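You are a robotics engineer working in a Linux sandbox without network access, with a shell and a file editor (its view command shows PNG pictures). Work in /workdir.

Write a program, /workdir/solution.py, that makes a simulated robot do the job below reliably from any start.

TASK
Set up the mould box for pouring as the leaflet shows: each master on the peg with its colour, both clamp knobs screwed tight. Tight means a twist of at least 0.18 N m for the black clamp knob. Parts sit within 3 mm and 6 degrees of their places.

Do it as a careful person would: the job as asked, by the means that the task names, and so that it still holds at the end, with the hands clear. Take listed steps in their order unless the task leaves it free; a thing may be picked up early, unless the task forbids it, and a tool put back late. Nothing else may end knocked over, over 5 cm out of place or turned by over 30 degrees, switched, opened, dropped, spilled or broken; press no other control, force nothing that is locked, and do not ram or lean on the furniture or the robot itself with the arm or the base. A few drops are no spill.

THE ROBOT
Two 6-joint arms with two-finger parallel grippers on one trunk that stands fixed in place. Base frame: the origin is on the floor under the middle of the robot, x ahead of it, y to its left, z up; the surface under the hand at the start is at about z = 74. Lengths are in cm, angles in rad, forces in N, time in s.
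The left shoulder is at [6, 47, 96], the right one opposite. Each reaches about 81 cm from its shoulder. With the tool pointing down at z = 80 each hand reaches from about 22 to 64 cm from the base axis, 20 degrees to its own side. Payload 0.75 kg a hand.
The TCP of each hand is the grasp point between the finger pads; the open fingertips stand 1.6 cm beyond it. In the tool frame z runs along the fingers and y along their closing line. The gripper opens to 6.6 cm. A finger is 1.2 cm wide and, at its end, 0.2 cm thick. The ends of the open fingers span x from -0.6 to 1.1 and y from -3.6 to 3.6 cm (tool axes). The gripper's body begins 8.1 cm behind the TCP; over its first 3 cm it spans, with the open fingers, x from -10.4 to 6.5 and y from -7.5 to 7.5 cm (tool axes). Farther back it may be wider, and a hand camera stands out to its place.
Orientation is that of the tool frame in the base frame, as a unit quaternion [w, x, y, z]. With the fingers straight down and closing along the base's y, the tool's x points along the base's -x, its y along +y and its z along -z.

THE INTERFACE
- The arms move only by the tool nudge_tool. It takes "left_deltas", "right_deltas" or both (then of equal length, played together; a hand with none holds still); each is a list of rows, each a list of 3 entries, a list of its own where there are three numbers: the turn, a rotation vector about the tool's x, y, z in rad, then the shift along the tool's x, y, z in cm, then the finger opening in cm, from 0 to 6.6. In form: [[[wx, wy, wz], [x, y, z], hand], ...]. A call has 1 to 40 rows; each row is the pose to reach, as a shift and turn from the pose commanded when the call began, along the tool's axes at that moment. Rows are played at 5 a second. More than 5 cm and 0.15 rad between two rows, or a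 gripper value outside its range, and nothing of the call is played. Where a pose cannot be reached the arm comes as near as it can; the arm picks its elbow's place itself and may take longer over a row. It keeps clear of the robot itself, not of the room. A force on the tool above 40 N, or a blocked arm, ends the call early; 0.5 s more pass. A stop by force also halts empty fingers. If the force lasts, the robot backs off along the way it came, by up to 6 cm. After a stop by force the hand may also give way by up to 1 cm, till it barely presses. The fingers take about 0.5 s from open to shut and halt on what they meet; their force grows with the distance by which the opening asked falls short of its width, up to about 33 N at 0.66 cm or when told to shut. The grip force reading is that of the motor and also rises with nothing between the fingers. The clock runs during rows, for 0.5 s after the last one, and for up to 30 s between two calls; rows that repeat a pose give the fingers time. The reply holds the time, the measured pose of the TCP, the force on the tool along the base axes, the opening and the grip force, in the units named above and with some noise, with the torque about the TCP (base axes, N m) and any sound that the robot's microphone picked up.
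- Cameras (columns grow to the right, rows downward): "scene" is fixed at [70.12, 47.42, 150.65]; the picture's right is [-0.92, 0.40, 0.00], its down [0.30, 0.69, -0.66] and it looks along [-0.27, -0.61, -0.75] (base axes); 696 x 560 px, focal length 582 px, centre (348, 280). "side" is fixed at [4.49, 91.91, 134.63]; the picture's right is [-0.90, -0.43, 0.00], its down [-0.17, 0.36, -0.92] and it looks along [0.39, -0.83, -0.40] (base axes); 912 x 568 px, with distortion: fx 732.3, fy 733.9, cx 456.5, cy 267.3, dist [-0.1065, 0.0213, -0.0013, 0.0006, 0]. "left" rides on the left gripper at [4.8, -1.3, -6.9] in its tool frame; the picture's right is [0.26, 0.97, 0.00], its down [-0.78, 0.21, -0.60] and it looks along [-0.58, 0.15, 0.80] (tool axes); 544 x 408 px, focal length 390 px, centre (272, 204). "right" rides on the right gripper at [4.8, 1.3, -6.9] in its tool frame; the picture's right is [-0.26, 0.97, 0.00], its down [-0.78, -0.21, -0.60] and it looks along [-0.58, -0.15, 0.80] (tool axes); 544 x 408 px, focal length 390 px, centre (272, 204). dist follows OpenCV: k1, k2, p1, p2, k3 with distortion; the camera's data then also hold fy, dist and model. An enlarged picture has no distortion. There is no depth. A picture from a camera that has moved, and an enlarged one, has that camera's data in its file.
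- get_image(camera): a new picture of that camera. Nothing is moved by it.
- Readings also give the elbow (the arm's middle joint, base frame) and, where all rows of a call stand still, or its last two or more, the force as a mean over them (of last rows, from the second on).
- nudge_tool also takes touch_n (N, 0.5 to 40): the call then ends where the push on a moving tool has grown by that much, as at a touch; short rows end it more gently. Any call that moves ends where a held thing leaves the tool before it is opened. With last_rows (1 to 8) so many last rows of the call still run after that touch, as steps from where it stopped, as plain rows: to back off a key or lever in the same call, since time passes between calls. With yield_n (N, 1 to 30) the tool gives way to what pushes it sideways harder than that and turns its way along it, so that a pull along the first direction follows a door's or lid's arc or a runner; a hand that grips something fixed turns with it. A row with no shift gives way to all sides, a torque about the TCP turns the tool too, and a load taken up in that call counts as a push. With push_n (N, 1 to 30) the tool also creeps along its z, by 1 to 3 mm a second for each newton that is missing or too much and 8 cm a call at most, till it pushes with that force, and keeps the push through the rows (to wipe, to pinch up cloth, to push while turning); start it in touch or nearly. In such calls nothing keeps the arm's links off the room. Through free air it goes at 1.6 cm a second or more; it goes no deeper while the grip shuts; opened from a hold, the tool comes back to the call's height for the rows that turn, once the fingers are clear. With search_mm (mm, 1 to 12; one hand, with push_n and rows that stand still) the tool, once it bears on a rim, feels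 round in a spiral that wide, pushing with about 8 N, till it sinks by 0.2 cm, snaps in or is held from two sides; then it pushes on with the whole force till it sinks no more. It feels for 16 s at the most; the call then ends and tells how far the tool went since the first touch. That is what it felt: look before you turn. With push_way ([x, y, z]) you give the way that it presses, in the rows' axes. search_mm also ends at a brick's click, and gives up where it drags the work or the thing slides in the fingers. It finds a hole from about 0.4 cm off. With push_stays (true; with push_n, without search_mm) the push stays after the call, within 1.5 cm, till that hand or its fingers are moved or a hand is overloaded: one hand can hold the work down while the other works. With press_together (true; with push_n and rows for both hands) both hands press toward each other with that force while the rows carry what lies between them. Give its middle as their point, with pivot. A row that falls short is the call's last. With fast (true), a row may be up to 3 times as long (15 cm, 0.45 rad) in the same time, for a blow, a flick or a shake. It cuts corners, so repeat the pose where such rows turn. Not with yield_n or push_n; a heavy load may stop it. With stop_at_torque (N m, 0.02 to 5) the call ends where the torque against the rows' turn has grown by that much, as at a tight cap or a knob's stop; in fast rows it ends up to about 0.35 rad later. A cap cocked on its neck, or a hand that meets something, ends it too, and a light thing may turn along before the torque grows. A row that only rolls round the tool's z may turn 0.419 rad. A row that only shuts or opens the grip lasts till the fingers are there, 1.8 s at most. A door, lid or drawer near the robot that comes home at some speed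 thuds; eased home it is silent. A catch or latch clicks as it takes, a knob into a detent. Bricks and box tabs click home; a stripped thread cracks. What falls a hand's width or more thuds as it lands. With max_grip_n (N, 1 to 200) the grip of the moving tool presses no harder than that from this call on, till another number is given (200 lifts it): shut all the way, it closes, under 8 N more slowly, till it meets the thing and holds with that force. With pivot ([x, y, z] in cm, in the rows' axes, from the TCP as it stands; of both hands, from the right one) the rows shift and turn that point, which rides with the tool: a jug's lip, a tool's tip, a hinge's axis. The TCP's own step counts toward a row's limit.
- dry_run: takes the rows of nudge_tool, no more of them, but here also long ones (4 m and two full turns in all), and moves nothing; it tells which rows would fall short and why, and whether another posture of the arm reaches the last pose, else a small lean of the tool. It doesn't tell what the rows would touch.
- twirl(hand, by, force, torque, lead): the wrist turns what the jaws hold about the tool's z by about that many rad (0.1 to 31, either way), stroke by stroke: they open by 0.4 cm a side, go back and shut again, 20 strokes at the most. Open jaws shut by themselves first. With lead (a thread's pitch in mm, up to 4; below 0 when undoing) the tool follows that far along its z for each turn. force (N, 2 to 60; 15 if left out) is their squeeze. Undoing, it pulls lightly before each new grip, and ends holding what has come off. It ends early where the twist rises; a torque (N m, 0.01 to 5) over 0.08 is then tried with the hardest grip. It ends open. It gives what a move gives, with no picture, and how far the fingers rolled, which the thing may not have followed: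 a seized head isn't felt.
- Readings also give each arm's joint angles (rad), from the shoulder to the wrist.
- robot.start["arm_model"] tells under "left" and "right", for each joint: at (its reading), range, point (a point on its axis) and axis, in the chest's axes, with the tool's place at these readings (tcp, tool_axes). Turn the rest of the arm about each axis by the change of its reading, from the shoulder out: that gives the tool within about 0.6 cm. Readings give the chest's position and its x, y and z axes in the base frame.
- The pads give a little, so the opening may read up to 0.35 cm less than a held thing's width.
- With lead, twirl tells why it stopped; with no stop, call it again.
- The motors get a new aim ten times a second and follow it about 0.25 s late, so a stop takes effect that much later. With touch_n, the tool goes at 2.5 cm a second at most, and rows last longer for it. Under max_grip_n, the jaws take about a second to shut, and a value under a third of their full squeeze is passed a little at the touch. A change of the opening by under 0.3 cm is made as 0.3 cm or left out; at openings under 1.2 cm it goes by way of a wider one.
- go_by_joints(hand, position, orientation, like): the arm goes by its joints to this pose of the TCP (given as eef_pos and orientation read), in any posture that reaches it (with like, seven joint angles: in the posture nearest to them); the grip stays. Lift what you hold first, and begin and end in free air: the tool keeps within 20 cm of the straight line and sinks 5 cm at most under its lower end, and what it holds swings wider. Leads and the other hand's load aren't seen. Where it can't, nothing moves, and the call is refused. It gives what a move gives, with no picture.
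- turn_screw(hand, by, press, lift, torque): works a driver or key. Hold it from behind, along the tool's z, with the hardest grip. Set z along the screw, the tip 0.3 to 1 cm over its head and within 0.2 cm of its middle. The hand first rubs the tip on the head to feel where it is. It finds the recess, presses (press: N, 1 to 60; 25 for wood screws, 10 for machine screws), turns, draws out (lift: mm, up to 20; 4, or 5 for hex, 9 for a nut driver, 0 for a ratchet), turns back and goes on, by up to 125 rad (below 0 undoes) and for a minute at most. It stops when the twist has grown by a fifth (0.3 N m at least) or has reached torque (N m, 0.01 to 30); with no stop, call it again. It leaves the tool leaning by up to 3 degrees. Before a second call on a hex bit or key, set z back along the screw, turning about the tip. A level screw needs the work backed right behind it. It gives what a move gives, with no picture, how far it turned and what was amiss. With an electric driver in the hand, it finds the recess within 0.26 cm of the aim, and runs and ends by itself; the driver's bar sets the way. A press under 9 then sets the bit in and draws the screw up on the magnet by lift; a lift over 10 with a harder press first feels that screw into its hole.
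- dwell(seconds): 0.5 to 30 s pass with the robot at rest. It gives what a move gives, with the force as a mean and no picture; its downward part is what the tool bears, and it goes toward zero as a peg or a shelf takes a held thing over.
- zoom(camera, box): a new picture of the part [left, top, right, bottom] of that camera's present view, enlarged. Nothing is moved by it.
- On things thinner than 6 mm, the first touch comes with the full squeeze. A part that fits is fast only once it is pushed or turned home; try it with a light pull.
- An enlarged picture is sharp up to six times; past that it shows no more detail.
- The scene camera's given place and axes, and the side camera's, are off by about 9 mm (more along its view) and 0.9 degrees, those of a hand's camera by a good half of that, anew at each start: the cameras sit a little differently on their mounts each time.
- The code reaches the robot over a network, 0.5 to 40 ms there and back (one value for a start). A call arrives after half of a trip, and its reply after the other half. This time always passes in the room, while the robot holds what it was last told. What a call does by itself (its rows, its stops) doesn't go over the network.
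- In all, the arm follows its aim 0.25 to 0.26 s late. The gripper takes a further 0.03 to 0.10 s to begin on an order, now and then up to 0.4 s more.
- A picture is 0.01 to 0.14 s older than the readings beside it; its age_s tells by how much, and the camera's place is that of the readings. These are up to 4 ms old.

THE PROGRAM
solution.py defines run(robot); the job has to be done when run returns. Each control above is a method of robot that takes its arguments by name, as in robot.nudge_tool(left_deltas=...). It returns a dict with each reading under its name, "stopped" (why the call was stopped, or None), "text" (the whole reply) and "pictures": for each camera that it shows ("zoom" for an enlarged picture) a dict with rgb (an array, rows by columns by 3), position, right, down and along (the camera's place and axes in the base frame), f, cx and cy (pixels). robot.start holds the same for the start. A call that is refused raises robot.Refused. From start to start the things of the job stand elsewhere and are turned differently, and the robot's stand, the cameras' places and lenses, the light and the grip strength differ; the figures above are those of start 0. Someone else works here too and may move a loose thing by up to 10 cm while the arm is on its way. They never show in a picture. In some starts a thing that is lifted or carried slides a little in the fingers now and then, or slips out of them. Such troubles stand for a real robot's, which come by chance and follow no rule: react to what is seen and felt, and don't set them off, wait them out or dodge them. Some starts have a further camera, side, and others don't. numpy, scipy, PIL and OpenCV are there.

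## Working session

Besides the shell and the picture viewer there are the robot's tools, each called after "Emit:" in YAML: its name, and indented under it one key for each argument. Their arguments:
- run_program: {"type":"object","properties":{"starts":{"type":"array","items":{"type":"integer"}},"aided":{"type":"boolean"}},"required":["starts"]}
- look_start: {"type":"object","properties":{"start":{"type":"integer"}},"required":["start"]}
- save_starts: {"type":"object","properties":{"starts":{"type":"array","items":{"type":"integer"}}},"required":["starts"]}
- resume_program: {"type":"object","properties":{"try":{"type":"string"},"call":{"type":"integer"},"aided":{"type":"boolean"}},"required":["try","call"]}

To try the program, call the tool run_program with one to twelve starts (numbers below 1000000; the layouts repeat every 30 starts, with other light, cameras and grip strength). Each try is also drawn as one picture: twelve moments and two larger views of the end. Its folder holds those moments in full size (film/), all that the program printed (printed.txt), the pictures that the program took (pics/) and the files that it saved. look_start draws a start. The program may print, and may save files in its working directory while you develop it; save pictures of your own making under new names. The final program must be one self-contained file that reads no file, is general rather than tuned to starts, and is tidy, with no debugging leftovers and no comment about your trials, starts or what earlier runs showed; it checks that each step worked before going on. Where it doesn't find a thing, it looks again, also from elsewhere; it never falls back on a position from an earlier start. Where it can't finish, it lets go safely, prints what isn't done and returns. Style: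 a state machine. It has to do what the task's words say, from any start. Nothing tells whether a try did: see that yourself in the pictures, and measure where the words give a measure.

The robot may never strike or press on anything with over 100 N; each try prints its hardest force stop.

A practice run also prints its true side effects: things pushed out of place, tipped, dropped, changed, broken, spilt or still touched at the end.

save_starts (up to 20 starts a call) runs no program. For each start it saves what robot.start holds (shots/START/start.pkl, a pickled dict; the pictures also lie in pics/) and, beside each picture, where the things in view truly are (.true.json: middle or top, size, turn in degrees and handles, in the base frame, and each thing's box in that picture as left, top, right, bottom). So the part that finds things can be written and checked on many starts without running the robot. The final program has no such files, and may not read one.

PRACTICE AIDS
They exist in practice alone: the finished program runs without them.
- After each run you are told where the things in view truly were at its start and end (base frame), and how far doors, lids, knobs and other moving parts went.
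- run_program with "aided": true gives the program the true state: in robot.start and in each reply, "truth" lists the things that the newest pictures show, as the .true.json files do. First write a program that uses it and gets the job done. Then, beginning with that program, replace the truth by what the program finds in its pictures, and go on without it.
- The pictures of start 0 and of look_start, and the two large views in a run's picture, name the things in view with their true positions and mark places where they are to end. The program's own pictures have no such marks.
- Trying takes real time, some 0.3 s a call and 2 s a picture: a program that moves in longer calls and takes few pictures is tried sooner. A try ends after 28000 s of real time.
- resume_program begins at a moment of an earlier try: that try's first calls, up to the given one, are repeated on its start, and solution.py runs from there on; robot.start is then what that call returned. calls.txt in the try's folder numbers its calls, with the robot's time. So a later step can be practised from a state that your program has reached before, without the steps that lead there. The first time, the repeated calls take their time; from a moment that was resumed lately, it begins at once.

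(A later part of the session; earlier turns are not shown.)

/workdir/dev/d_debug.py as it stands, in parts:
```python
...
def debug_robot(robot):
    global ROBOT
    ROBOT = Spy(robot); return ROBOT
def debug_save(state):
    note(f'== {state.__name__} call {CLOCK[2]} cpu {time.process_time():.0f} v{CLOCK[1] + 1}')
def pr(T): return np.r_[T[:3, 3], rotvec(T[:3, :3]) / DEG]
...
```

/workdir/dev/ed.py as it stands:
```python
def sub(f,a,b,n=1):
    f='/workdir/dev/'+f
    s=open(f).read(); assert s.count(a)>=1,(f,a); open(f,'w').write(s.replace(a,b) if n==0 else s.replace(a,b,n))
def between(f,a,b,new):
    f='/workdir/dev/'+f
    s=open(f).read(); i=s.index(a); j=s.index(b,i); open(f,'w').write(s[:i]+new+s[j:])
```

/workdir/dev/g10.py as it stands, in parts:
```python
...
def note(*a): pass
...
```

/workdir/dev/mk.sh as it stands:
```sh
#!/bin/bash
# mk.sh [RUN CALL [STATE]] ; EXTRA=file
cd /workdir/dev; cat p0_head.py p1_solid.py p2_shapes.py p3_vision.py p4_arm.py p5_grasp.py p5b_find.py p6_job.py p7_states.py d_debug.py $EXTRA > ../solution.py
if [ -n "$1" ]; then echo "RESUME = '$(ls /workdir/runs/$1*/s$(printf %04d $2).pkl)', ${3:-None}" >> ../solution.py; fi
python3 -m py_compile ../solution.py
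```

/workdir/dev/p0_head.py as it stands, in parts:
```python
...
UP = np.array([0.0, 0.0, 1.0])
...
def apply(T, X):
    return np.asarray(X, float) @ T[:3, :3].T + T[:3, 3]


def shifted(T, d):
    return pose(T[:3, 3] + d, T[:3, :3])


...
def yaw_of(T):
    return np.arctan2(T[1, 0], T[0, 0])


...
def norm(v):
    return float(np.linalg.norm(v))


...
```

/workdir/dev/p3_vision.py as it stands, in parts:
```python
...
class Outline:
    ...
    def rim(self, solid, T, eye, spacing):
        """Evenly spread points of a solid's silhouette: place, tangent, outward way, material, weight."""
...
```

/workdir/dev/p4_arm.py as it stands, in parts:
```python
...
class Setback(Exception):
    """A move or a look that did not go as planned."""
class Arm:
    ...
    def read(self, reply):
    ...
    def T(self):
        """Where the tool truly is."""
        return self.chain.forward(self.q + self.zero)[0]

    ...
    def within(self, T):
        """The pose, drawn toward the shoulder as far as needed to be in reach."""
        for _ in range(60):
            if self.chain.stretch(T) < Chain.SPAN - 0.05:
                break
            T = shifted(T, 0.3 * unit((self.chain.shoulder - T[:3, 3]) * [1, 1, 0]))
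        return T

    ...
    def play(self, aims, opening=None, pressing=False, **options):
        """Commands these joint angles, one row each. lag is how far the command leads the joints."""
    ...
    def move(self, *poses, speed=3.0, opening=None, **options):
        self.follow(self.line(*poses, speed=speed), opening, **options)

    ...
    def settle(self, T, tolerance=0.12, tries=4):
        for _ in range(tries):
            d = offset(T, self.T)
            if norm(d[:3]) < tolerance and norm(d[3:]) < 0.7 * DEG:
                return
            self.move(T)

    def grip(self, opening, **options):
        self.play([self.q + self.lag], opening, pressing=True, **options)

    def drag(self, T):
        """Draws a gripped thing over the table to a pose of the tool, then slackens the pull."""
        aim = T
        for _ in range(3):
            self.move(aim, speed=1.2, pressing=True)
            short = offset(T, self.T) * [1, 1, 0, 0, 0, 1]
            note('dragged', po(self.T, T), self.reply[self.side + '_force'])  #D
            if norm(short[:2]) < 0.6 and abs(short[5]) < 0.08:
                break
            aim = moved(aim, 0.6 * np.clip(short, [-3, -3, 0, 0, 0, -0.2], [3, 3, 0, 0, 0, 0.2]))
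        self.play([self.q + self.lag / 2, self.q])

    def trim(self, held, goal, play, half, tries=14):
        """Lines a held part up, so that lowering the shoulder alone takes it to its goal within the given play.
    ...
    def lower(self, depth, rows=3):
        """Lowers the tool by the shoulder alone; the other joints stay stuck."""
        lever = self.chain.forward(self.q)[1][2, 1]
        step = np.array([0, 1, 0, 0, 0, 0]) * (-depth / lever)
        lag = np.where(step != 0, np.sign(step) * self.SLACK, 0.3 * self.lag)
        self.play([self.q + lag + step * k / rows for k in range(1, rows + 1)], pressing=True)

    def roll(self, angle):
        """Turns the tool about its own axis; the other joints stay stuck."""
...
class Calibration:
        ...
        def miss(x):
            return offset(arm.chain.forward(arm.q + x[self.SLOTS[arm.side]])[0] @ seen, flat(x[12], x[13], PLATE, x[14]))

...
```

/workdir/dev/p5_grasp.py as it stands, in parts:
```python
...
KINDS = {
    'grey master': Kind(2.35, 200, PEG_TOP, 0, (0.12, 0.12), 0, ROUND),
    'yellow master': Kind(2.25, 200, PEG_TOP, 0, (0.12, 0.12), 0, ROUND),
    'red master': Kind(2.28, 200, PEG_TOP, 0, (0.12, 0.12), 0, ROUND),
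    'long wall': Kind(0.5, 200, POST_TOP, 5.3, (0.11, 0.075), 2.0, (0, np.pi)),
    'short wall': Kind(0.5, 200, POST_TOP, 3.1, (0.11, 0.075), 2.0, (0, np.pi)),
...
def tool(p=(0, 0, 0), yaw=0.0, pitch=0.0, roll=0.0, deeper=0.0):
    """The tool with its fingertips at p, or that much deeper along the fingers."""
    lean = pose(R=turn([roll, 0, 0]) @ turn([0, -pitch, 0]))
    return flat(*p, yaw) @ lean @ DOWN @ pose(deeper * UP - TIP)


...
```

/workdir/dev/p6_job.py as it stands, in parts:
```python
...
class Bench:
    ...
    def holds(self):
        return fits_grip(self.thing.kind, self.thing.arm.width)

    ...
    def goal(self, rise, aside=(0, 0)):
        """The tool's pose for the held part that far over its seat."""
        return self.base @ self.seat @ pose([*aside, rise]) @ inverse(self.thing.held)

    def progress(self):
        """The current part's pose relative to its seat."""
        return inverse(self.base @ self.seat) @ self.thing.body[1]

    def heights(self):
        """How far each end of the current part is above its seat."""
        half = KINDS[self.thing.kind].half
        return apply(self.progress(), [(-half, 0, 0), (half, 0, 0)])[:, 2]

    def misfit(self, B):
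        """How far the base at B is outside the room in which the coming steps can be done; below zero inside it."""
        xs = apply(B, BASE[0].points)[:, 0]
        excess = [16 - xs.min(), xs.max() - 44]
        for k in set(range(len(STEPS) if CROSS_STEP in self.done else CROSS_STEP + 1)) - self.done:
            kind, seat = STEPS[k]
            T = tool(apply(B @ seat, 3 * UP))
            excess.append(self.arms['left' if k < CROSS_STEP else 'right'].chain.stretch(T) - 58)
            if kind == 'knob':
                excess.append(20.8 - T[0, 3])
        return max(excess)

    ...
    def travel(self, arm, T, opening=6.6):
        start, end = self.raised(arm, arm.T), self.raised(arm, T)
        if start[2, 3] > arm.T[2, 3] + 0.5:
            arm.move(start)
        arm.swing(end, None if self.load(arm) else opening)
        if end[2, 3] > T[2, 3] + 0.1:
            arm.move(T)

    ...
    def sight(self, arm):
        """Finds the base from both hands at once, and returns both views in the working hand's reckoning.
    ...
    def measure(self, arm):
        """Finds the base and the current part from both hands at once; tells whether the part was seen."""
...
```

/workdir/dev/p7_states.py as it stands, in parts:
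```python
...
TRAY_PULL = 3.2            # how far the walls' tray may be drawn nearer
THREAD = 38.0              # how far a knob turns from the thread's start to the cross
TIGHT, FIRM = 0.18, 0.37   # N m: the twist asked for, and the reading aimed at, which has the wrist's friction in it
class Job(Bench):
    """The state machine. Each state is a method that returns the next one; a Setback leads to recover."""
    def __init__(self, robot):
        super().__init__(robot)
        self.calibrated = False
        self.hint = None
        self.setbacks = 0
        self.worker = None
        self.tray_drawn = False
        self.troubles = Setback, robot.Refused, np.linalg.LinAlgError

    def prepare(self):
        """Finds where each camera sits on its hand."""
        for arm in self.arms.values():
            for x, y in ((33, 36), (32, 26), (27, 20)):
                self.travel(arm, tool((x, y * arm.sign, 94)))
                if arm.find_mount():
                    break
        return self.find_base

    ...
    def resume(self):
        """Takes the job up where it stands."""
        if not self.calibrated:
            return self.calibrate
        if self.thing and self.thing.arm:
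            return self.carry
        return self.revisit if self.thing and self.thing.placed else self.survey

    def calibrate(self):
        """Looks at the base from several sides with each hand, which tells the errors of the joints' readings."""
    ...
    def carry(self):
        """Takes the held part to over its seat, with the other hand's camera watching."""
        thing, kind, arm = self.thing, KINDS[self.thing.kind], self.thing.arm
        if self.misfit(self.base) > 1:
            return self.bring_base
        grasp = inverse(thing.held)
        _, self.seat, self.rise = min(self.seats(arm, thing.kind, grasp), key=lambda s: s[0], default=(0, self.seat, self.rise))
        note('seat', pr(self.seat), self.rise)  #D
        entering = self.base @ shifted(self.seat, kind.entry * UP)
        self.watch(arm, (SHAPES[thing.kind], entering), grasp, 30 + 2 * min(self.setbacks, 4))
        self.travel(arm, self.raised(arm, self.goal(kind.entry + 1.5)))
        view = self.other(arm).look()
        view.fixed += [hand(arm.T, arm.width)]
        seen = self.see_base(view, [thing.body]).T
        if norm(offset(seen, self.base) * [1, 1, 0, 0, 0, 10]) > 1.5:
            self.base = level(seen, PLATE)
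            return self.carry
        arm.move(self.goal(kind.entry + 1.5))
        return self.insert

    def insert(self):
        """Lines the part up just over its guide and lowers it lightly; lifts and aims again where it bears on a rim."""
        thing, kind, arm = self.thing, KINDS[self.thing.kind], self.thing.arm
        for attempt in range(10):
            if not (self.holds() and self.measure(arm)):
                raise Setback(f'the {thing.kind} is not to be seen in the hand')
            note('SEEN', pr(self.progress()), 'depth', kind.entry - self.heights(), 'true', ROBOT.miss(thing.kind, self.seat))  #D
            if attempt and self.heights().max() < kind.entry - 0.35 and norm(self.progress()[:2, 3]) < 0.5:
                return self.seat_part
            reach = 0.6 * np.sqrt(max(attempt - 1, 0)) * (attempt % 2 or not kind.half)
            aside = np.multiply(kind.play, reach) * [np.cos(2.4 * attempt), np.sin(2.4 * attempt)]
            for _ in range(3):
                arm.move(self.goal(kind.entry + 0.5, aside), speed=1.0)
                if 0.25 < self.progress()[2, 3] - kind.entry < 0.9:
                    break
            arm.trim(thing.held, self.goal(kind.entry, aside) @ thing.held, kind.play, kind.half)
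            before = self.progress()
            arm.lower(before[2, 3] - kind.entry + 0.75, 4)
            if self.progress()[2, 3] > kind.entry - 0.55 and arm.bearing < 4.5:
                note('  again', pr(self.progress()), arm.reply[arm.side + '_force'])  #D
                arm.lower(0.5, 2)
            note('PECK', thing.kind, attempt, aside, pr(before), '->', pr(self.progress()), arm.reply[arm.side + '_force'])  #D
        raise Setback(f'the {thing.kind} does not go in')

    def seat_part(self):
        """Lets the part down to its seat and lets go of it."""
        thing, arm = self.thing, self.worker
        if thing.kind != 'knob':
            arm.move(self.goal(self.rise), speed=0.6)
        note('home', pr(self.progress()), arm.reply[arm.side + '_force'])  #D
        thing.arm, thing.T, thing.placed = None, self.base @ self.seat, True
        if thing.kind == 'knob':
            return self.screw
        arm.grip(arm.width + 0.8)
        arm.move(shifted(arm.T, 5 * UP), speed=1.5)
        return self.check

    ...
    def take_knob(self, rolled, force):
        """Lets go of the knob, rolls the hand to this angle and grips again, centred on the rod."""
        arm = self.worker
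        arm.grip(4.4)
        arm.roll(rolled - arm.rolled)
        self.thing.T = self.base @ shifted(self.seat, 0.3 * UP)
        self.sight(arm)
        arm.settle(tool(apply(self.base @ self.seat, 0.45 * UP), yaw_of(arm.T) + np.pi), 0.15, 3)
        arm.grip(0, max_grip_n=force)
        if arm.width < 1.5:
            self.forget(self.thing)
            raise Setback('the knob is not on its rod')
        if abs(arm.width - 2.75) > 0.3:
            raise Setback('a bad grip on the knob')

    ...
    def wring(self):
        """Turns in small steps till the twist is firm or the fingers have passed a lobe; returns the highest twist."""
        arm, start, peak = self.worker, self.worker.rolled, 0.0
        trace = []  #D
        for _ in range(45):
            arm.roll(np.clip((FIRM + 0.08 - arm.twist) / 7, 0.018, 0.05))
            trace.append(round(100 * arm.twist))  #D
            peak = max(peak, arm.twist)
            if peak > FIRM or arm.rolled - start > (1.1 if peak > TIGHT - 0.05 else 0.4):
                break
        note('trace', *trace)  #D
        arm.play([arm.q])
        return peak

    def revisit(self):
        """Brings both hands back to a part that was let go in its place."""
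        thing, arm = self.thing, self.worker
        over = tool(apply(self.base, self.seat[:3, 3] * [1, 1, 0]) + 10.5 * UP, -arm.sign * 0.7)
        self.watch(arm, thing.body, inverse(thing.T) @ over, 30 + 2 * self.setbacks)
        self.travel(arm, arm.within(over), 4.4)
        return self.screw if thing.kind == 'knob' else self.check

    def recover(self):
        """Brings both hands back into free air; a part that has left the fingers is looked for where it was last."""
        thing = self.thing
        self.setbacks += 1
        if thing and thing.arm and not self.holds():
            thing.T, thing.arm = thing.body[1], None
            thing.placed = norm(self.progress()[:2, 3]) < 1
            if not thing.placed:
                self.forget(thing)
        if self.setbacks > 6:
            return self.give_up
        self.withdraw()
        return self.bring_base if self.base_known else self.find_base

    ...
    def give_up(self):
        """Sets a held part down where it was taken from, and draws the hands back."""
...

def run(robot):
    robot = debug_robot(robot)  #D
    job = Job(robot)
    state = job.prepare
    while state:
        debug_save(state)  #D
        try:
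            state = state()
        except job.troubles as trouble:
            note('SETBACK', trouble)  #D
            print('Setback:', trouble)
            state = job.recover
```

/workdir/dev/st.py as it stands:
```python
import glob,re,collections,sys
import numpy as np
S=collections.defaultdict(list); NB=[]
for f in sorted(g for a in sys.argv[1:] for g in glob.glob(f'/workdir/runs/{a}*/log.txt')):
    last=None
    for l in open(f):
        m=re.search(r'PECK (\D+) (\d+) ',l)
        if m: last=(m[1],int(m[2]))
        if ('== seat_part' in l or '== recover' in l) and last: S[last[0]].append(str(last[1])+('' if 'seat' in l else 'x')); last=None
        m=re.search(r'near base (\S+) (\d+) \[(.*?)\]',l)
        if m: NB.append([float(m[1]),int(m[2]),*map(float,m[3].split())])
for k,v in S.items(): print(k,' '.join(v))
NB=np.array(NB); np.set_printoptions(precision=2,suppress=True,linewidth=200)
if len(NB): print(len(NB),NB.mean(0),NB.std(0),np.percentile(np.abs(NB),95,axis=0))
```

```bash
cd /workdir; W=190 ./l 033_start45 150 275 ' base \|trim' | head -70; python3 dev/st.py 033
```

```text
 150.0 search cross [61.4 -30.79 75.41 94.36] 0.873 118 0.963 0.923 True
 150.0 search cross [61.39 -30.79 75.42 94.34] 0.873 118 0.963 0.923 True
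 150.0 FOUND cross [61.4 -30.79 75.41 0.07 0.13 94.36] true (([0.1 , 1.39, -0.1]), [19.4, 8.8, 0.8])
 150.0 search knob [48.89 -38.72 74.5 33.61] 1.0 42 1.0 1.0 True
 150.0 search knob [48.83 -38.67 74.7 -6.66] 0.86 43 1.0 0.979 True
 150.0 FOUND knob [48.89 -38.72 74.5 0.08 0.01 33.61] true (([0.41, 1.02, -0.1]), [2.9, 2.9, 1.6])
 150.0 search knob [48.36 -32.5 74.66 34.99] 1.0 43 1.0 0.997 True
 150.0 search knob [48.43 -32.57 74.39 -16.4] 0.953 43 1.0 0.997 True
 150.0 FOUND knob [48.36 -32.5 74.66 0.1 -0.1 34.99] true (([0.24, 1. , -0.26]), [2.9, 2.9, 1.6])
 150.0 search cup [48.1 -25.88 73.69 -0.] 0.93 43 1.0 0.828 True
 150.0 FOUND cup [48.1 -25.88 73.69 0.21 0.12 -0.] true (([-0.1 , 1.19, 0.81]), [4.2, 4.2, 3.6])
 154.7 search grey master [48.98 -28.31 74.49 -0.] 0.688 32 0.932 0.607 True
 154.7 search grey master [48.97 -28.32 74.51 -0.] 0.688 32 0.932 0.607 True
 154.7 search grey master [48.96 -28.32 74.52 -0.] 0.697 33 0.932 0.593 True
 154.7 search grey master [48.6 -33.54 74.39 -0.] 0.704 27 0.882 0.919 True
 154.7 search grey master [62.05 -40.64 74.51 -0.] 0.7 30 0.809 0.315 True
 154.7 search grey master [62.86 -40.65 74.3 -0.] 0.708 24 0.746 0.267 True
 163.8 search grey master [48.56 15.06 74.69 -0.] 1.0 43 1.0 0.839 True
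 163.8 search grey master [48.59 15.06 74.64 0.] 1.0 42 1.0 0.839 True
 163.8 FOUND grey master [48.56 15.06 74.69 -0.15 0.04 -0.] true (([-0.56, 0.74, -0.34]), [2.4, 2.4, 3.5])
 163.8 search yellow master [48.66 21.22 74.89 0.] 1.0 32 1.0 0.828 True
 163.8 search yellow master [48.67 21.22 74.84 -0.] 0.967 30 1.0 0.831 True
 163.8 FOUND yellow master [48.66 21.22 74.89 -0.02 0.37 0.] true (([-0.67, 0.78, -0.44]), [2.3, 2.3, 3.6])
 163.8 search red master [49.01 27.53 74.6 -0.] 0.967 30 1.0 0.84 True
 163.8 search red master [49.06 27.58 74.51 -0.] 0.967 30 1.0 0.848 True
 163.8 FOUND red master [49.01 27.53 74.6 -0.23 0.18 -0.] true (([-1.01, 0.66, -0.19]), [2.3, 2.3, 3.6])
 163.8 search long wall [67.47 24.44 74.29 88.9] 0.758 33 0.448 0.865 True
 163.8 search short wall [56.81 26.77 74.32 88.99] 0.825 57 1.0 0.852 True
 163.8 search short wall [56.85 26.8 74.29 89.19] 0.825 57 1.0 0.873 True
 163.8 FOUND short wall [56.81 26.77 74.32 -0.65 -0.96 88.99] true (([-1.26, 0.74, 0.08]), [6.5, 0.5, 5.2])
 163.8 search short wall [67.46 22.23 74.28 88.49] 0.758 33 0.762 0.858 True
 163.8 search short wall [67.27 22.22 74.39 90.08] 0.719 32 0.755 0.855 True
 163.8 search short wall [56.35 16.57 74.55 88.14] 0.768 56 1.0 0.874 True
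 163.8 search short wall [56.35 16.58 74.55 88.45] 0.768 56 1.0 0.873 True
 163.8 FOUND short wall [56.35 16.57 74.55 -1.41 -1.41 88.14] true (([-0.76, 0.93, -0.15]), [6.5, 0.5, 5.2])
 168.5 search long wall [67.02 24.26 74.5 88.41] 0.884 69 1.0 0.891 True
 168.5 search long wall [62.02 24.41 74.42 88.31] 0.931 72 1.0 0.904 True
 168.5 FOUND long wall [62.02 24.41 74.42 -1.33 -1.54 88.31] true (([-0.94, 1.09, -0.02]), [10.9, 0.5, 5.2])
 168.5 search long wall [66.92 24.26 74.46 88.3] 1.0 45 1.0 0.868 True
 168.5 search long wall [62.02 24.41 74.42 88.3] 0.944 72 0.0 0.0 True
 168.5 FOUND long wall [66.92 24.26 74.46 -0.18 -0.25 88.3] true (([-0.91, 1.24, -0.06]), [10.9, 0.5, 5.2])
 168.5 == next_step call 86 cpu 32 v23
 168.5 == pick call 86 cpu 32 v23
 168.5 plan grey master left tip [0. 0. 0.6] way [0. 0. -1.] lean 0.0 53.547
 174.9 see grey master 0.815 65 [0.03 0.06 0.02 0.26 0.09 -0.]
 176.2 see grey master 0.918 97 [0.07 -0.06 0.04 0.32 0.44 0.]
 180.5 at grasp [0.13 0.04 0.01 0.19 -0.08 0.01] width 2.21
 182.9 in hand 2.21 0.822 90 [-0.09 0.09 0.04 0.47 -0.02 -0.01]
 182.9 == carry call 97 cpu 33 v26
 182.9 seat [-3.42 0. 0. 0. 0. -45.] 0.0
 182.9 watch [0.27 0.23 0.27 0.26 0.28 0.23 0.17 0.28 0.21]
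 193.8 == insert call 102 cpu 34 v27
 193.8 measure grey master [0.97 0.95] [0.01 0.01 -0.05 0. 0.08 0.]
 193.8 SEEN [-0.04 -0.3 2.6 -0.38 -0.16 -0.07] depth [-1.68 -1.68] true [-0.02 -0.25 2.5 -0. -0. -91.]
 199.6 again [0.01 0.08 0.8 -0.16 0.2 -0.17] [-0.6, 0.1, 4.3]
 200.5 PECK grey master 0 [0. 0.] [-0.06 -0.04 1.27 -0.36 0.36 -0.06] -> [-0.03 0.08 0.76 -0.16 0.2 -0.17] [0.5, -1.0, 2.6]
 200.5 measure grey master [0.98 0.7] [0.01 0.01 0.02 0.06 -0.01 0.]
 200.5 SEEN [-0.02 0.07 0.77 -0.14 0.04 -0.05] depth [0.15 0.15] true [0.05 0.06 0.6 -0. -0. -91.]
 205.4 again [0.07 0.04 0.82 -0.09 -0.06 -0.09] [-0.2, 1.1, 3.1]
 206.4 PECK grey master 1 [-0. 0.] [-0.16 -0.11 1.46 -0.49 0.51 -0.2] -> [0.06 0.05 0.81 -0.09 -0.06 -0.19] [-1.7, 2.5, 0.9]
 206.4 measure grey master [1. 0.86] [-0. 0.01 0.04 0.03 0.01 0.]
 206.4 SEEN [0.05 0.05 0.87 -0.1 0.06 -0.19] depth [0.05 0.05] true [0.15 0.07 0.7 -0. -0. -92.]
 210.7 again [-0.11 -0.06 0.83 0.21 -0.04 0.29] [-4.6, 6.7, 2.8]
 211.6 PECK grey master 2 [0.01 -0.07] [-0.18 -0.24 1.77 -0.19 0.52 0.43] -> [-0.12 -0.05 0.83 0.31 -0.25 0.32] [-2.0, 4.3, 3.4]
 211.6 measure grey master [1. 1.] [0. 0. 0.02 0.05 0.06 -0.]
 211.6 SEEN [-0.09 -0.06 0.85 0.5 -0.46 0.24] depth [0.07 0.07] true [-0.04 -0.05 0.7 -0. -0. -91.]
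 215.1 PECK grey master 3 [0.06 0.08] [-0.15 -0. 1.63 -0.1 0.02 -0.17] -> [0.12 0.14 0.95 0.24 -0.45 -0.16] [1.1, -0.3, 6.8]
 215.1 measure grey master [0.98 1.] [-0. -0. -0.05 -0.08 0.02 0.]
 215.1 SEEN [0.09 0.15 0.91 0.27 -0.29 -0.1] depth [0.01 0.01] true [0.14 0.17 0.8 -0. -0. -91.]
 219.3 again [-0.13 -0.07 0.87 -0.17 0.15 0.4] [-0.1, -0.1, 3.9]
grey master 9x 0 0 0 0
yellow master 0 0 0 0
red master 0 0 0 0
long wall 0 0 0 0 1 0 0 1
short wall 0 0 9x 0 2 0 1 0 0
cross 0 0 0 1
knob 0 0 0 0 0 0 0 0
cup 0 0 0 0
244 [  0.8  369.27  -0.08   0.02   0.12   0.05   0.16  -0.03] [  0.12 111.63   0.16   0.21   0.25   0.38   0.33   0.26] [  0.94 548.7    0.34   0.45   0.59   0.69   0.8    0.46]
```

```bash
cd /workdir; W=190 ./l 033_start45 215 275 ' base \|trim\|measure' | head -40; W=190 ./l 033_start46 365 460 ' base \|trim\|measure\|again' | head -40
```

```text
 215.1 PECK grey master 3 [0.06 0.08] [-0.15 -0. 1.63 -0.1 0.02 -0.17] -> [0.12 0.14 0.95 0.24 -0.45 -0.16] [1.1, -0.3, 6.8]
 215.1 SEEN [0.09 0.15 0.91 0.27 -0.29 -0.1] depth [0.01 0.01] true [0.14 0.17 0.8 -0. -0. -91.]
 219.3 again [-0.13 -0.07 0.87 -0.17 0.15 0.4] [-0.1, -0.1, 3.9]
 220.3 PECK grey master 4 [-0.12 -0.02] [-0.27 -0.19 1.49 -0.47 0.51 0.4] -> [-0.12 -0.07 0.85 -0.17 0.15 0.4] [0.6, -1.2, 8.6]
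 220.3 SEEN [-0.1 -0.08 0.84 -0.15 0.2 0.3] depth [0.08 0.08] true [-0.04 -0.05 0.7 -0. -0. -91.]
 224.4 again [0.07 0. 0.81 -0.16 -0.06 -0.06] [-3.4, 3.6, 3.9]
 225.3 PECK grey master 5 [0.12 -0.08] [0.03 -0.12 1.22 -0.36 0.36 0.05] -> [0.07 0. 0.81 -0.11 0.09 -0.06] [-1.9, 3.3, 2.2]
 225.3 SEEN [0.05 0.01 0.81 0.07 0.04 0.02] depth [0.11 0.11] true [0.05 0.06 0.7 -0. -0. -91.]
 230.9 PECK grey master 6 [-0.04 0.16] [-0.19 0.01 1.54 -0.47 0.42 -0.35] -> [0.03 0.15 0.84 -0.08 -0.15 -0.35] [0.3, 0.4, 4.5]
 230.9 SEEN [0.03 0.15 0.86 0. -0.07 -0.41] depth [0.06 0.06] true [0.04 0.16 0.7 -0. -0. -92.]
 236.6 PECK grey master 7 [-0.08 -0.16] [-0.24 -0.27 1.31 -0.34 0.41 0.17] -> [-0.12 -0.12 0.88 -0.04 0.05 0.17] [-2.2, 4.1, 4.6]
 236.6 SEEN [-0.09 -0.1 0.87 0.11 -0.01 0.18] depth [0.05 0.05] true [-0.04 -0.05 0.8 -0. -0. -91.]
 239.3 PECK grey master 8 [0.18 0.07] [0.02 0.03 1.38 -0.14 0.24 -0.19] -> [0.18 0.11 0.87 0.1 -0.02 -0.18] [-2.2, 2.9, 5.6]
 239.3 SEEN [0.15 0.1 0.92 0.25 -0.01 -0.24] depth [-0. -0.] true [0.25 0.08 0.8 -0. -0. -91.]
 245.0 again [-0.05 0.05 0.73 -0.14 -0.43 -0.26] [-1.8, 3.6, 1.4]
 245.9 PECK grey master 9 [-0.19 0.08] [-0.3 -0.06 1.39 -0.59 0.24 -0.26] -> [0.01 0.08 0.62 0.01 -0.49 -0.25] [-0.5, 0.4, 0.8]
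 245.9 SETBACK the grey master does not go in
 245.9 == recover call 184 cpu 40 v57
 256.4 == bring_base call 187 cpu 40 v57
 256.4 == resume call 187 cpu 40 v57
 256.4 == carry call 187 cpu 40 v57
 256.4 seat [-3.42 0. 0. 0. 0. -45.] 0.0
 256.4 watch [0.27 0.23 0.27 0.27 0.25 0.28 0.22 0.2 0.28 0.23]
 266.6 == insert call 191 cpu 41 v58
 266.6 SEEN [0.04 -0.07 2.63 -0.29 0.02 0.09] depth [-1.71 -1.71] true [0.07 -0.14 2.4 -0. -0. -91.]
 270.1 PECK grey master 0 [0. 0.] [-0.22 -0.11 1.58 -0.28 1.03 0.21] -> [0.05 0.03 0.3 0.26 0.4 0.22] [-0.1, -0.1, 3.1]
 270.1 SEEN [0.01 0.05 0.34 0.21 0.33 0.31] depth [0.58 0.58] true [0.16 -0.03 0.2 -0. -0. -91.]
 270.1 == seat_part call 200 cpu 42 v64
 271.5 home [-0.03 0.02 0.13 -0.09 -0.07 0.08] [-3.4, 4.7, 3.0]
 273.8 == check call 203 cpu 42 v64
 273.8 CHECK grey master [0.02 0.01 0.04 -0.2 0.13 -0.] [0.04 0.04] true [0.06 -0.04 0. -0. -0. -91.]
 273.8 == tick_off call 206 cpu 42 v67
 273.8 == next_step call 206 cpu 42 v67
 273.8 == pick call 206 cpu 42 v67
 273.8 plan yellow master left tip [-0.05 0.05 1.06] way [-0.15 0.15 -0.98] lean 0.0 54.601
 366.4 PECK short wall 2 [0. -0.] [-0.01 -0.35 5.39 -1.13 0. -0.34] -> [0.01 0.08 4.28 0.28 -0.03 -0.49] [-1.0, 2.4, 0.0]
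 366.4 slid? [0.65 0.94] [0. -0.01 -0. -0.08 0. 0.08]
 366.4 SEEN [0. 0.05 4.29 0.33 0.09 -0.37] depth [0.14 0.15] true [0.03 0.16 4.2 -0. -0. -179.]
 381.6 PECK short wall 3 [0.06 0.05] [0.08 -0.09 5.07 -0.39 -0.18 0.06] -> [0.08 0.26 4.46 0.69 -0.23 0.21] [-0.8, 2.2, 2.8]
 381.6 slid? [0.55 0.92] [0. -0.03 0.01 -0.12 0.04 -0.08]
 381.6 SEEN [0.08 0.32 4.42 0.88 -0.45 0.44] depth [0.04 -0.01] true [0.09 0.24 4.4 -0. -0. -179.]
 386.9 PECK short wall 4 [-0. -0.] [-0.03 -0.21 5.13 -0.9 -0.1 -0.1] -> [0.01 0.11 4.57 0.16 -0.15 -0.1] [-4.4, 4.7, -0.3]
 386.9 slid? [0.64 0.94] [-0.01 -0. -0.01 0.02 0.08 0.]
 386.9 SEEN [0. 0.07 4.59 -0.14 -0.18 -0.17] depth [-0.14 -0.16] true [0.03 0.16 4.5 -0. -0. -179.]
 401.4 PECK short wall 5 [0.11 -0.05] [0.19 -0.44 6.49 -0.33 0.27 0.26] -> [0.17 0.29 4.49 2.4 0.36 -0.] [-3.9, 7.2, -0.4]
 401.4 slid? [0.61 0.98] [0. -0. -0. -0.05 -0.07 0.07]
 401.4 SEEN [0.19 0.28 4.49 2.54 0.35 0.01] depth [-0.07 -0.03] true [0.17 0.19 4.4 -0. -0. -179.]
 407.2 PECK short wall 6 [-0. 0.] [-0.01 -0.24 5.32 -0.3 0.02 -0.21] -> [-0.03 0.01 4.1 0.67 -0.01 0.] [1.4, -2.2, 1.1]
 407.2 slid? [0.58 0.92] [0.03 -0.07 0.04 -0.12 0.07 -0.09]
 407.2 SEEN [-0.03 0.04 4.1 0.72 0.03 -0.17] depth [0.34 0.34] true [-0.03 0.08 4. -0. -0. -179.]
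 413.9 PECK short wall 7 [-0.07 -0.1] [-0.12 -0.23 4.86 -0.44 -0. 0.1] -> [-0.04 0.03 4.23 -0.06 0.12 0.12] [-2.6, 3.1, 1.8]
 413.9 slid? [0.61 0.94] [-0. -0. -0.01 -0.02 0.03 0.]
 413.9 SEEN [-0.06 -0. 4.25 -0.24 0.13 0.07] depth [0.18 0.19] true [-0.03 0.08 4.2 -0. -0. -179.]
 425.3 PECK short wall 8 [0. 0.] [-0.06 -0.34 5.66 -0.71 0.53 0.26] -> [-0.13 -0.38 4.82 0.16 0.76 -0.] [-1.2, 2.3, 0.3]
 425.3 SEEN [-0.1 -0.36 4.82 0.36 0.58 0.2] depth [-0.41 -0.35] true [-0.09 -0.36 4.7 -0. -0. -179.]
 431.0 PECK short wall 9 [-0.17 0.05] [-0.2 -0.03 4.74 -0.52 -0.04 0.06] -> [-0.08 0.06 4.27 -0.58 -0.05 -0.25] [4.1, -5.3, 6.5]
 431.0 SETBACK the short wall does not go in
 431.0 == recover call 392 cpu 63 v115
 443.3 == bring_base call 395 cpu 63 v115
 443.3 == resume call 395 cpu 63 v115
 443.3 == carry call 395 cpu 63 v115
 443.3 seat [6.04 0. 0. 0. 0. 90.] 2.0
 443.3 watch [0.16 0.16 0.16 0.16 0.14 0.13 0.14 0.13 0.13]
 455.4 == insert call 399 cpu 64 v116
 455.4 SEEN [0.01 -0.09 6.13 -0.45 0.05 -0.07] depth [-1.69 -1.69] true [-0. -0.06 6. -0. -0. -179.]
 459.0 PECK short wall 0 [0. 0.] [-0.01 -0.19 4.95 -0.42 0.15 0.01] -> [0.01 0.13 3.61 0.7 0.19 -0.53] [-2.1, 2.5, 1.7]
 459.0 slid? [0.6 0.9] [-0.01 0.01 -0.01 0.17 0.01 -0.03]
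 459.0 SEEN [0.04 0.06 3.58 0.46 0.48 -0.66] depth [0.83 0.89] true [0.11 0.11 3.4 0. 0. 180.]
 459.0 == seat_part call 408 cpu 66 v122
```

```bash
cd /workdir; W=175 ./l 033_start60 741 830; sed -n '578,600p' runs/033_start60/calls.txt | cut -c1-260
```

```text
 741.6 PECK knob 0 [0. 0.] [0.01 0.02 1.58 -0.15 0.02 0.06] -> [-0.01 -0. 0.63 -0.73 -0.04 0.04] [-2.3, -4.2, 8.1]
 741.6 base 0.899 700 [0.22 -0.22 -0.06 0.18 -1.01 0.22]
 741.6 near base 0.793 514 [-0.21 0.16 0.11 -0.4 0.86 -0.06]
 741.6 measure knob [0.76 0.94] [0. -0.01 -0.07 -0.11 -0.06 -1.23]
 741.6 SEEN [0. 0.04 0.56 -0.67 0.08 -1.36] depth [0.84 0.84] true [0.01 -0.05 0.6 -0. -0. -121.]
 741.6 == seat_part call 577 cpu 107 v158
 741.6 home [0. 0.04 0.56 -0.67 0.08 -1.36] [-2.3, -4.2, 8.1]
 741.6 == screw call 577 cpu 107 v158
 747.0 base 0.888 655 [-0.75 -0.6 -0.14 0.44 -0.71 5.88]
 747.0 near base 0.518 366 [-0.18 0.14 0.12 -0.08 0.71 -0.4]
 754.1 SETBACK a bad grip on the knob
 754.1 == recover call 585 cpu 109 v159
 768.9 == bring_base call 590 cpu 109 v159
 768.9 == resume call 590 cpu 109 v159
 768.9 == revisit call 590 cpu 109 v159
 768.9 watch [0.1 0.12 0.11 0.13 0.13 0.14 0.13]
 777.2 == screw call 592 cpu 109 v159
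 780.3 base 0.868 707 [-0.72 -0.78 0.08 -0.47 0.05 6.93]
 780.3 near base 0.579 361 [-0.23 0.2 -0.12 0.4 0.46 -0.15]
 793.1 STOPPED nudge_tool stopped in row 15 (right hand): the torque grew by the amount asked; the commanded pose is now the measured one
 793.1 turned rod [0.7 -0.48 1.8] w 2.67 twist -0.09 roll -1.105 turned 2.0 true [0.6 119.] [27.3 -4.5 -39.]
 795.6 base 0.896 668 [0.07 -0.4 0.23 -0.61 -0.49 1.76]
 795.6 near base 0.455 261 [-0.31 0.25 -0.21 0.15 0.06 0.32]
 815.7 turned rod [0.71 0.31 1.9] w 2.82 twist 0.108 roll 2.734 turned 7.578 true [0.5 159.] [27.1 -4.6 -38.]
 820.1 base 0.903 655 [-0.02 -0.15 0.16 0.2 0.09 0.85]
 820.1 near base 0.533 251 [-0.24 0.12 -0.23 -0.03 -0.01 0.43]
578 743.9 s nudge_tool
579 747.0 s nudge_tool
580 747.1 s zoom
581 747.1 s get_image
582 750.1 s nudge_tool
583 751.0 s nudge_tool
584 751.7 s nudge_tool
585 754.1 s nudge_tool
586 755.0 s nudge_tool
587 756.0 s nudge_tool
588 760.4 s nudge_tool
589 761.1 s nudge_tool
590 768.9 s nudge_tool
591 773.2 s nudge_tool
592 777.2 s nudge_tool
593 778.0 s nudge_tool
594 780.3 s nudge_tool
595 780.4 s zoom
596 780.4 s get_image
597 783.3 s nudge_tool
598 784.1 s nudge_tool
599 784.8 s nudge_tool
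600 786.8 s nudge_tool
```

```bash
cd /workdir; python3 - <<'E'
import sys; sys.path.insert(0,'dev')
from ed import *
f='p7_states.py'
between(f,"    def insert(self):","    def seat_part(self):",'''    def insert(self):
        """Lines the part up just over its guide and lowers it lightly; lifts and aims again where it bears on a rim."""
        thing, kind, arm = self.thing, KINDS[self.thing.kind], self.thing.arm
        for attempt in range(4):
            arm.move(self.goal(kind.entry + 1.5), speed=1.5)
            self.measure_held()
            spin = 2.4 * (attempt + 4 * self.setbacks)
            aside = np.multiply(kind.play, [np.cos(spin), np.sin(spin)]) * 0.7 * (attempt > 1)
            for _ in range(3):
                arm.move(self.goal(kind.entry + 0.5, aside), speed=1.0)
                if 0.25 < self.progress()[2, 3] - kind.entry < 0.9:
                    break
            arm.trim(thing.held, self.goal(kind.entry, aside) @ thing.held, kind.play, kind.half)
            before = self.progress()
            arm.lower(before[2, 3] - kind.entry + 0.75, 4)
            if self.progress()[2, 3] > kind.entry - 0.55 and arm.bearing < 4.5:
                note('  again', pr(self.progress()), arm.reply[arm.side + '_force'])  #D
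                arm.lower(0.5, 2)
            note('PECK', thing.kind, attempt, aside, pr(before), '->', pr(self.progress()), arm.reply[arm.side + '_force'])  #D
            self.measure_held()
            if self.heights().max() < kind.entry - 0.35 and norm(self.progress()[:2, 3]) < 0.5:
                return self.seat_part
        raise Setback(f'the {thing.kind} does not go in')

    def measure_held(self):
        thing = self.thing
        if not (self.holds() and self.measure(thing.arm)):
            raise Setback(f'the {thing.kind} is not to be seen in the hand')
        note('SEEN', pr(self.progress()), 'depth', KINDS[thing.kind].entry - self.heights(), 'true', ROBOT.miss(thing.kind, self.seat))  #D

''')
sub(f,'''            return self.carry
        arm.move(self.goal(kind.entry + 1.5))
        return self.insert
''','''            return self.carry
        return self.insert
''')
sub(f,'''        thing.arm, thing.T, thing.placed = None, self.base @ self.seat, True
''','''        arm.slacken()
        thing.arm, thing.T, thing.placed = None, self.base @ self.seat, True
''')
sub(f,'''        arm.grip(4.4)
        arm.roll(rolled - arm.rolled)
        self.thing.T = self.base @ shifted(self.seat, 0.3 * UP)
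        self.sight(arm)
        arm.settle(tool(apply(self.base @ self.seat, 0.45 * UP), yaw_of(arm.T) + np.pi), 0.15, 3)
''','''        arm.grip(KNOB_GAPE)
        arm.roll(rolled - arm.rolled)
        rise = 0.6 * max(1 - self.thing.turned / THREAD, 0)
        self.thing.T = self.base @ shifted(self.seat, rise * UP)
        self.sight(arm)
        if self.misfit(self.base) > 0.6:
            raise Setback('the box has drifted')
        arm.settle(tool(apply(self.base @ self.seat, (0.55 + 0.7 * rise) * UP), yaw_of(arm.T) + np.pi), 0.15, 3)
''')
sub(f,"arm.grip(4.4)","arm.grip(KNOB_GAPE)",0)
sub(f,"self.travel(arm, arm.within(over), 4.4)","self.travel(arm, arm.within(over), KNOB_GAPE)")
sub(f,"        arm.play([arm.q])\n","        arm.slacken()\n")
sub(f,"THREAD = 38.0 ","KNOB_GAPE = 5.2            # the opening at which the fingers roll round a knob\nTHREAD = 38.0 ")
sub(f,"        if self.setbacks > 6:","        if self.setbacks > 9:")
f='p4_arm.py'
sub(f,'''        self.play([self.q + self.lag / 2, self.q])
''','''        self.slacken()

    def slacken(self):
        """Takes back the command to where the joints are, so that the hand stays put when it lets go."""
        self.play([self.q + self.lag / 2, self.q])
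''')
sub(f,"""to a pose of the tool, then slackens the pull.""","""to a pose of the tool.""")
sub('p6_job.py',"excess.append(20.8 - T[0, 3])","excess.append(21.5 - T[0, 3])  # the rolling hand needs this room before the robot")
E
grep -n "slacken" dev/p*.py; ./dev/mk.sh; python3 dev/lint.py; W=190 ./l 033_start61 0 2000 | grep -E "CHECK|home|in hand|SEEN" | cut -c1-150 | head -60
```

```text
dev/p4_arm.py:203:        self.slacken()
dev/p4_arm.py:205:    def slacken(self):
dev/p7_states.py:264:        arm.slacken()
dev/p7_states.py:355:        arm.slacken()
undefined {} {'get_image': 1787, '__dict__': 1769}
unused ['run'] ['LAGS']
 155.4 in hand 2.2 0.782 87 [-0.03 0.03 0.05 0.16 0.07 -0.]
 165.7 SEEN [0.32 -0.39 3. -0.29 -0.38 0.17] depth [-2.08 -2.08] true [0.32 -0.52 2.8 -0. -0. -90.]
 173.9 SEEN [-0.03 0.08 0.35 -0.06 -0.06 0.02] depth [0.57 0.57] true [0.03 -0.04 0.3 -0. -0. -90.]
 175.2 home [-0.01 0.06 0.12 -0.1 0.1 0.01] [-2.4, 2.7, 1.5]
 177.7 CHECK grey master [0.03 -0.02 0.1 -0.14 0.12 -0.] [0.1 0.1] true [-0.09 -0.11 0. -0. -0. -90.]
 190.6 in hand 2.18 0.825 57 [-0.05 0.03 0. 0.08 -0.1 -0.]
 196.6 SEEN [0.21 -0.28 2.63 -0.55 -0.46 -0.13] depth [-1.71 -1.71] true [0.17 -0.27 2.5 0. 0. -90.]
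 201.8 SEEN [-0.01 0.02 0.26 0.23 -0.22 -0.1] depth [0.66 0.66] true [0.06 0.03 0.2 0. 0. -90.]
 203.1 home [0.05 -0.03 0.09 0.01 -0.17 -0.1] [1.3, -1.0, 0.5]
 205.3 CHECK yellow master [0.02 -0.02 0.08 -0.03 0.01 0.] [0.08 0.08] true [0.06 -0.07 0. 0. 0. -90.]
 218.4 in hand 2.18 0.82 61 [-0.03 0.01 0.02 -0.07 0.01 0.]
 226.6 SEEN [0.24 0.24 2.48 0.01 0.22 0.13] depth [-1.56 -1.56] true [0.27 0.24 2.3 0. 0. -90.]
 230.3 SEEN [-0.08 -0.01 0.26 0.4 0.04 -0.05] depth [0.66 0.66] true [0. 0. 0.2 -0. -0. -91.]
 231.7 home [-0.07 -0.01 0.09 0.04 0.01 -0.06] [-1.7, 3.2, 4.9]
 233.9 CHECK red master [-0.03 -0.02 0.15 -0.01 0.01 0.] [0.15 0.15] true [0. 0. 0. 0. 0. -90.]
 253.8 SEEN [0.12 -0.15 6.78 0.35 -0.01 0.37] depth [-2.33 -2.34] true [0.09 -0.2 6.6 -0. -0. -180.]
 266.9 SEEN [0.03 0.15 3.79 -0.5 -0.51 -0.01] depth [0.7 0.6] true [-0.07 0.06 3.7 -0. -0. -180.]
 270.5 home [-0.08 0.1 0.01 0.07 0.02 -0.] [-0.6, 0.0, 2.8]
 272.8 CHECK long wall [-0.06 0.11 0.01 0.6 0.13 0.29] [0.02 -0.] true [-0.01 -0.03 0. -0. -0. -180.]
 308.1 SEEN [-0.26 0.13 6.8 -0.9 0.17 -0.29] depth [-2.37 -2.34] true [-0.31 0.18 6.6 -0. -0. -180.]
 314.8 SEEN [0.05 0.04 4.08 0.26 -2.34 -0.47] depth [0.58 0.14] true [-0.07 -0.02 3.8 -0. -0. -180.]
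 321.0 SEEN [0.02 0.05 3.65 0.7 -0.78 -0.51] depth [0.86 0.72] true [0.07 -0.06 3.5 -0. -0. -180.]
 323.8 home [-0.02 -0.07 0.19 -0.27 -0.01 -0.19] [0.4, -0.7, 0.6]
 326.1 CHECK long wall [0.04 0. -0.01 0.29 0.27 0.18] [0.01 -0.04] true [0.07 -0.06 0. -0. -0. -180.]
 350.8 SEEN [-0.27 0.29 6.29 -0.34 0.93 -0.1] depth [-1.9 -1.8] true [-0.26 0.21 5.9 -0. -0. -180.]
 358.3 SEEN [0.04 -0.06 3.71 -0.15 -0.63 -0.] depth [0.76 0.69] true [0.03 -0.08 3.6 -0. -0. -180.]
 362.3 home [0.01 -0.04 1.62 0. 0.11 -0.2] [0.2, -1.4, 1.2]
 365.0 CHECK short wall [0.01 -0.02 -0.08 -0.04 0.2 0.9] [-0.07 -0.09] true [0.03 -0.08 0. -0. -0. -180.]
 384.6 SEEN [0.31 0.07 7.01 0.85 1.1 -0.22] depth [-2.63 -2.51] true [0.47 0.03 6.6 -0. -0. -180.]
 399.5 SEEN [0.02 -0.03 3.75 -1.42 0.16 0.07] depth [0.68 0.7] true [-0.03 0.08 3.6 -0. -0. -180.]
 402.0 home [-0.1 0.04 2.25 -0.13 0.27 0.13] [-0.7, 1.0, 2.2]
 404.2 CHECK short wall [0.02 0.01 -0.03 -0.02 0.03 0.53] [-0.03 -0.03] true [-0.03 0.08 0. -0. -0. -180.]
 428.6 SEEN [-0.14 -0.28 3.73 0.36 -1. 0.32] depth [-1.38 -1.68] true [-0.07 -0.27 3.5 -0. -0. -180.]
 433.4 SEEN [0.06 0.04 1.89 -0.45 -0.28 0.31] depth [0.35 0.27] true [0.09 0.05 1.7 -0. -0. -180.]
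 439.8 SEEN [0.06 -0.02 1.74 -0.12 -0.58 0.04] depth [0.55 0.38] true [0. 0. 1.6 -0. -0. -180.]
 441.9 home [-0.05 0.04 0.42 0.06 0.2 -0.12] [-0.2, 1.4, 0.6]
 444.1 CHECK cross [0.01 0.02 0.08 -0.27 -0.29 -0.41] [0.04 0.12] true [0. 0. -0. 0. 0. 179.]
 478.7 in hand 2.78 1.0 77 [0.02 0.06 -0.11 -0. -0.02 0.79]
 488.7 SEEN [0.05 -0.2 2.81 0.01 -0.11 0.04] depth [-1.41 -1.41] true [0.07 -0.13 2.8 -0. -0. -121.]
 494.6 SEEN [-0.09 -0.05 0.66 -0.27 0.61 -0.96] depth [0.74 0.74] true [-0.06 0.05 0.6 -0. -0. -122.]
 494.6 home [-0.09 -0.05 0.66 -0.27 0.61 -0.96] [1.7, 1.5, 1.7]
 713.3 in hand 2.78 0.935 77 [0.03 0.01 -0.04 0.02 0.01 0.29]
 722.3 SEEN [0.1 0.06 2.5 -0.71 -0.13 1.17] depth [-1.1 -1.1] true [-0.05 -0.04 2.5 -0. -0. -120.]
 733.6 SEEN [0.01 0. 0.52 -0.27 0.07 -1.74] depth [0.88 0.88] true [-0.05 0.06 0.6 -0. -0. -121.]
 733.6 home [0.01 0. 0.52 -0.27 0.07 -1.74] [1.7, 4.1, 5.9]
 939.1 in hand 3.9 0.562 96 [0.02 -0.12 0.18 -0.07 0.16 -0.]
 946.2 SEEN [-0.42 -0.23 3.7 0.14 -1.22 0.02] depth [-2.53 -2.53] true [-0.47 -0.19 3.47 0. 0. -82.]
 960.3 SEEN [-0.09 -0. 0.38 -0.49 1.34 0.08] depth [0.79 0.79] true [-0.14 0.03 0.37 0. 0. -82.]
 964.1 home [0.11 0.02 -0. -0.01 -0.2 0.07] [2.9, 3.5, 1.7]
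 966.1 CHECK cup [0.08 -0. 0.01 -0.16 0.02 -0.] [0.01 0.01] true [0. 0. 0.07 0. 0. -82.]
```

```bash
cd /workdir; python3 - <<'E'
import sys; sys.path.insert(0,'dev')
from ed import *
f='p7_states.py'
s=open('dev/'+f).read()
s=s[:s.index("def run(robot):")]+'''def run(robot):
    robot = debug_robot(robot)  #D
    job = Job(robot)
    state = job.prepare
    while state:
        debug_save(state)  #D
        state = job.advance(state)
'''
open('dev/'+f,'w').write(s)
sub(f,'''    def prepare(self):
''','''    def advance(self, state):
        """Runs one state and returns the next. A step that takes too many states or setbacks is given up."""
        self.states += 1
        if self.states > 100 or self.setbacks > 9:
            return self.give_up()
        try:
            return state()
        except self.troubles as trouble:
            note('SETBACK', trouble)  #D
            print('Setback:', trouble)
            return self.recover

    def prepare(self):
''')
sub(f,'''        if self.setbacks > 9:
            return self.give_up
''','')
sub(f,"        self.setbacks = 0\n        self.worker","        self.states = self.setbacks = 0\n        self.worker")
sub(f,"        self.setbacks = 0\n        return self.next_step","        self.states = self.setbacks = 0\n        return self.next_step")
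sub(f,"30 + 2 * min(self.setbacks, 4))","30 + 2 * (self.setbacks % 4))")
sub(f,"30 + 2 * self.setbacks)","30 + 2 * (self.setbacks % 4))")
E
./dev/mk.sh; python3 dev/lint.py
```

```text
undefined {} {'get_image': 1792, '__dict__': 1774}
unused ['run'] ['LAGS']
```

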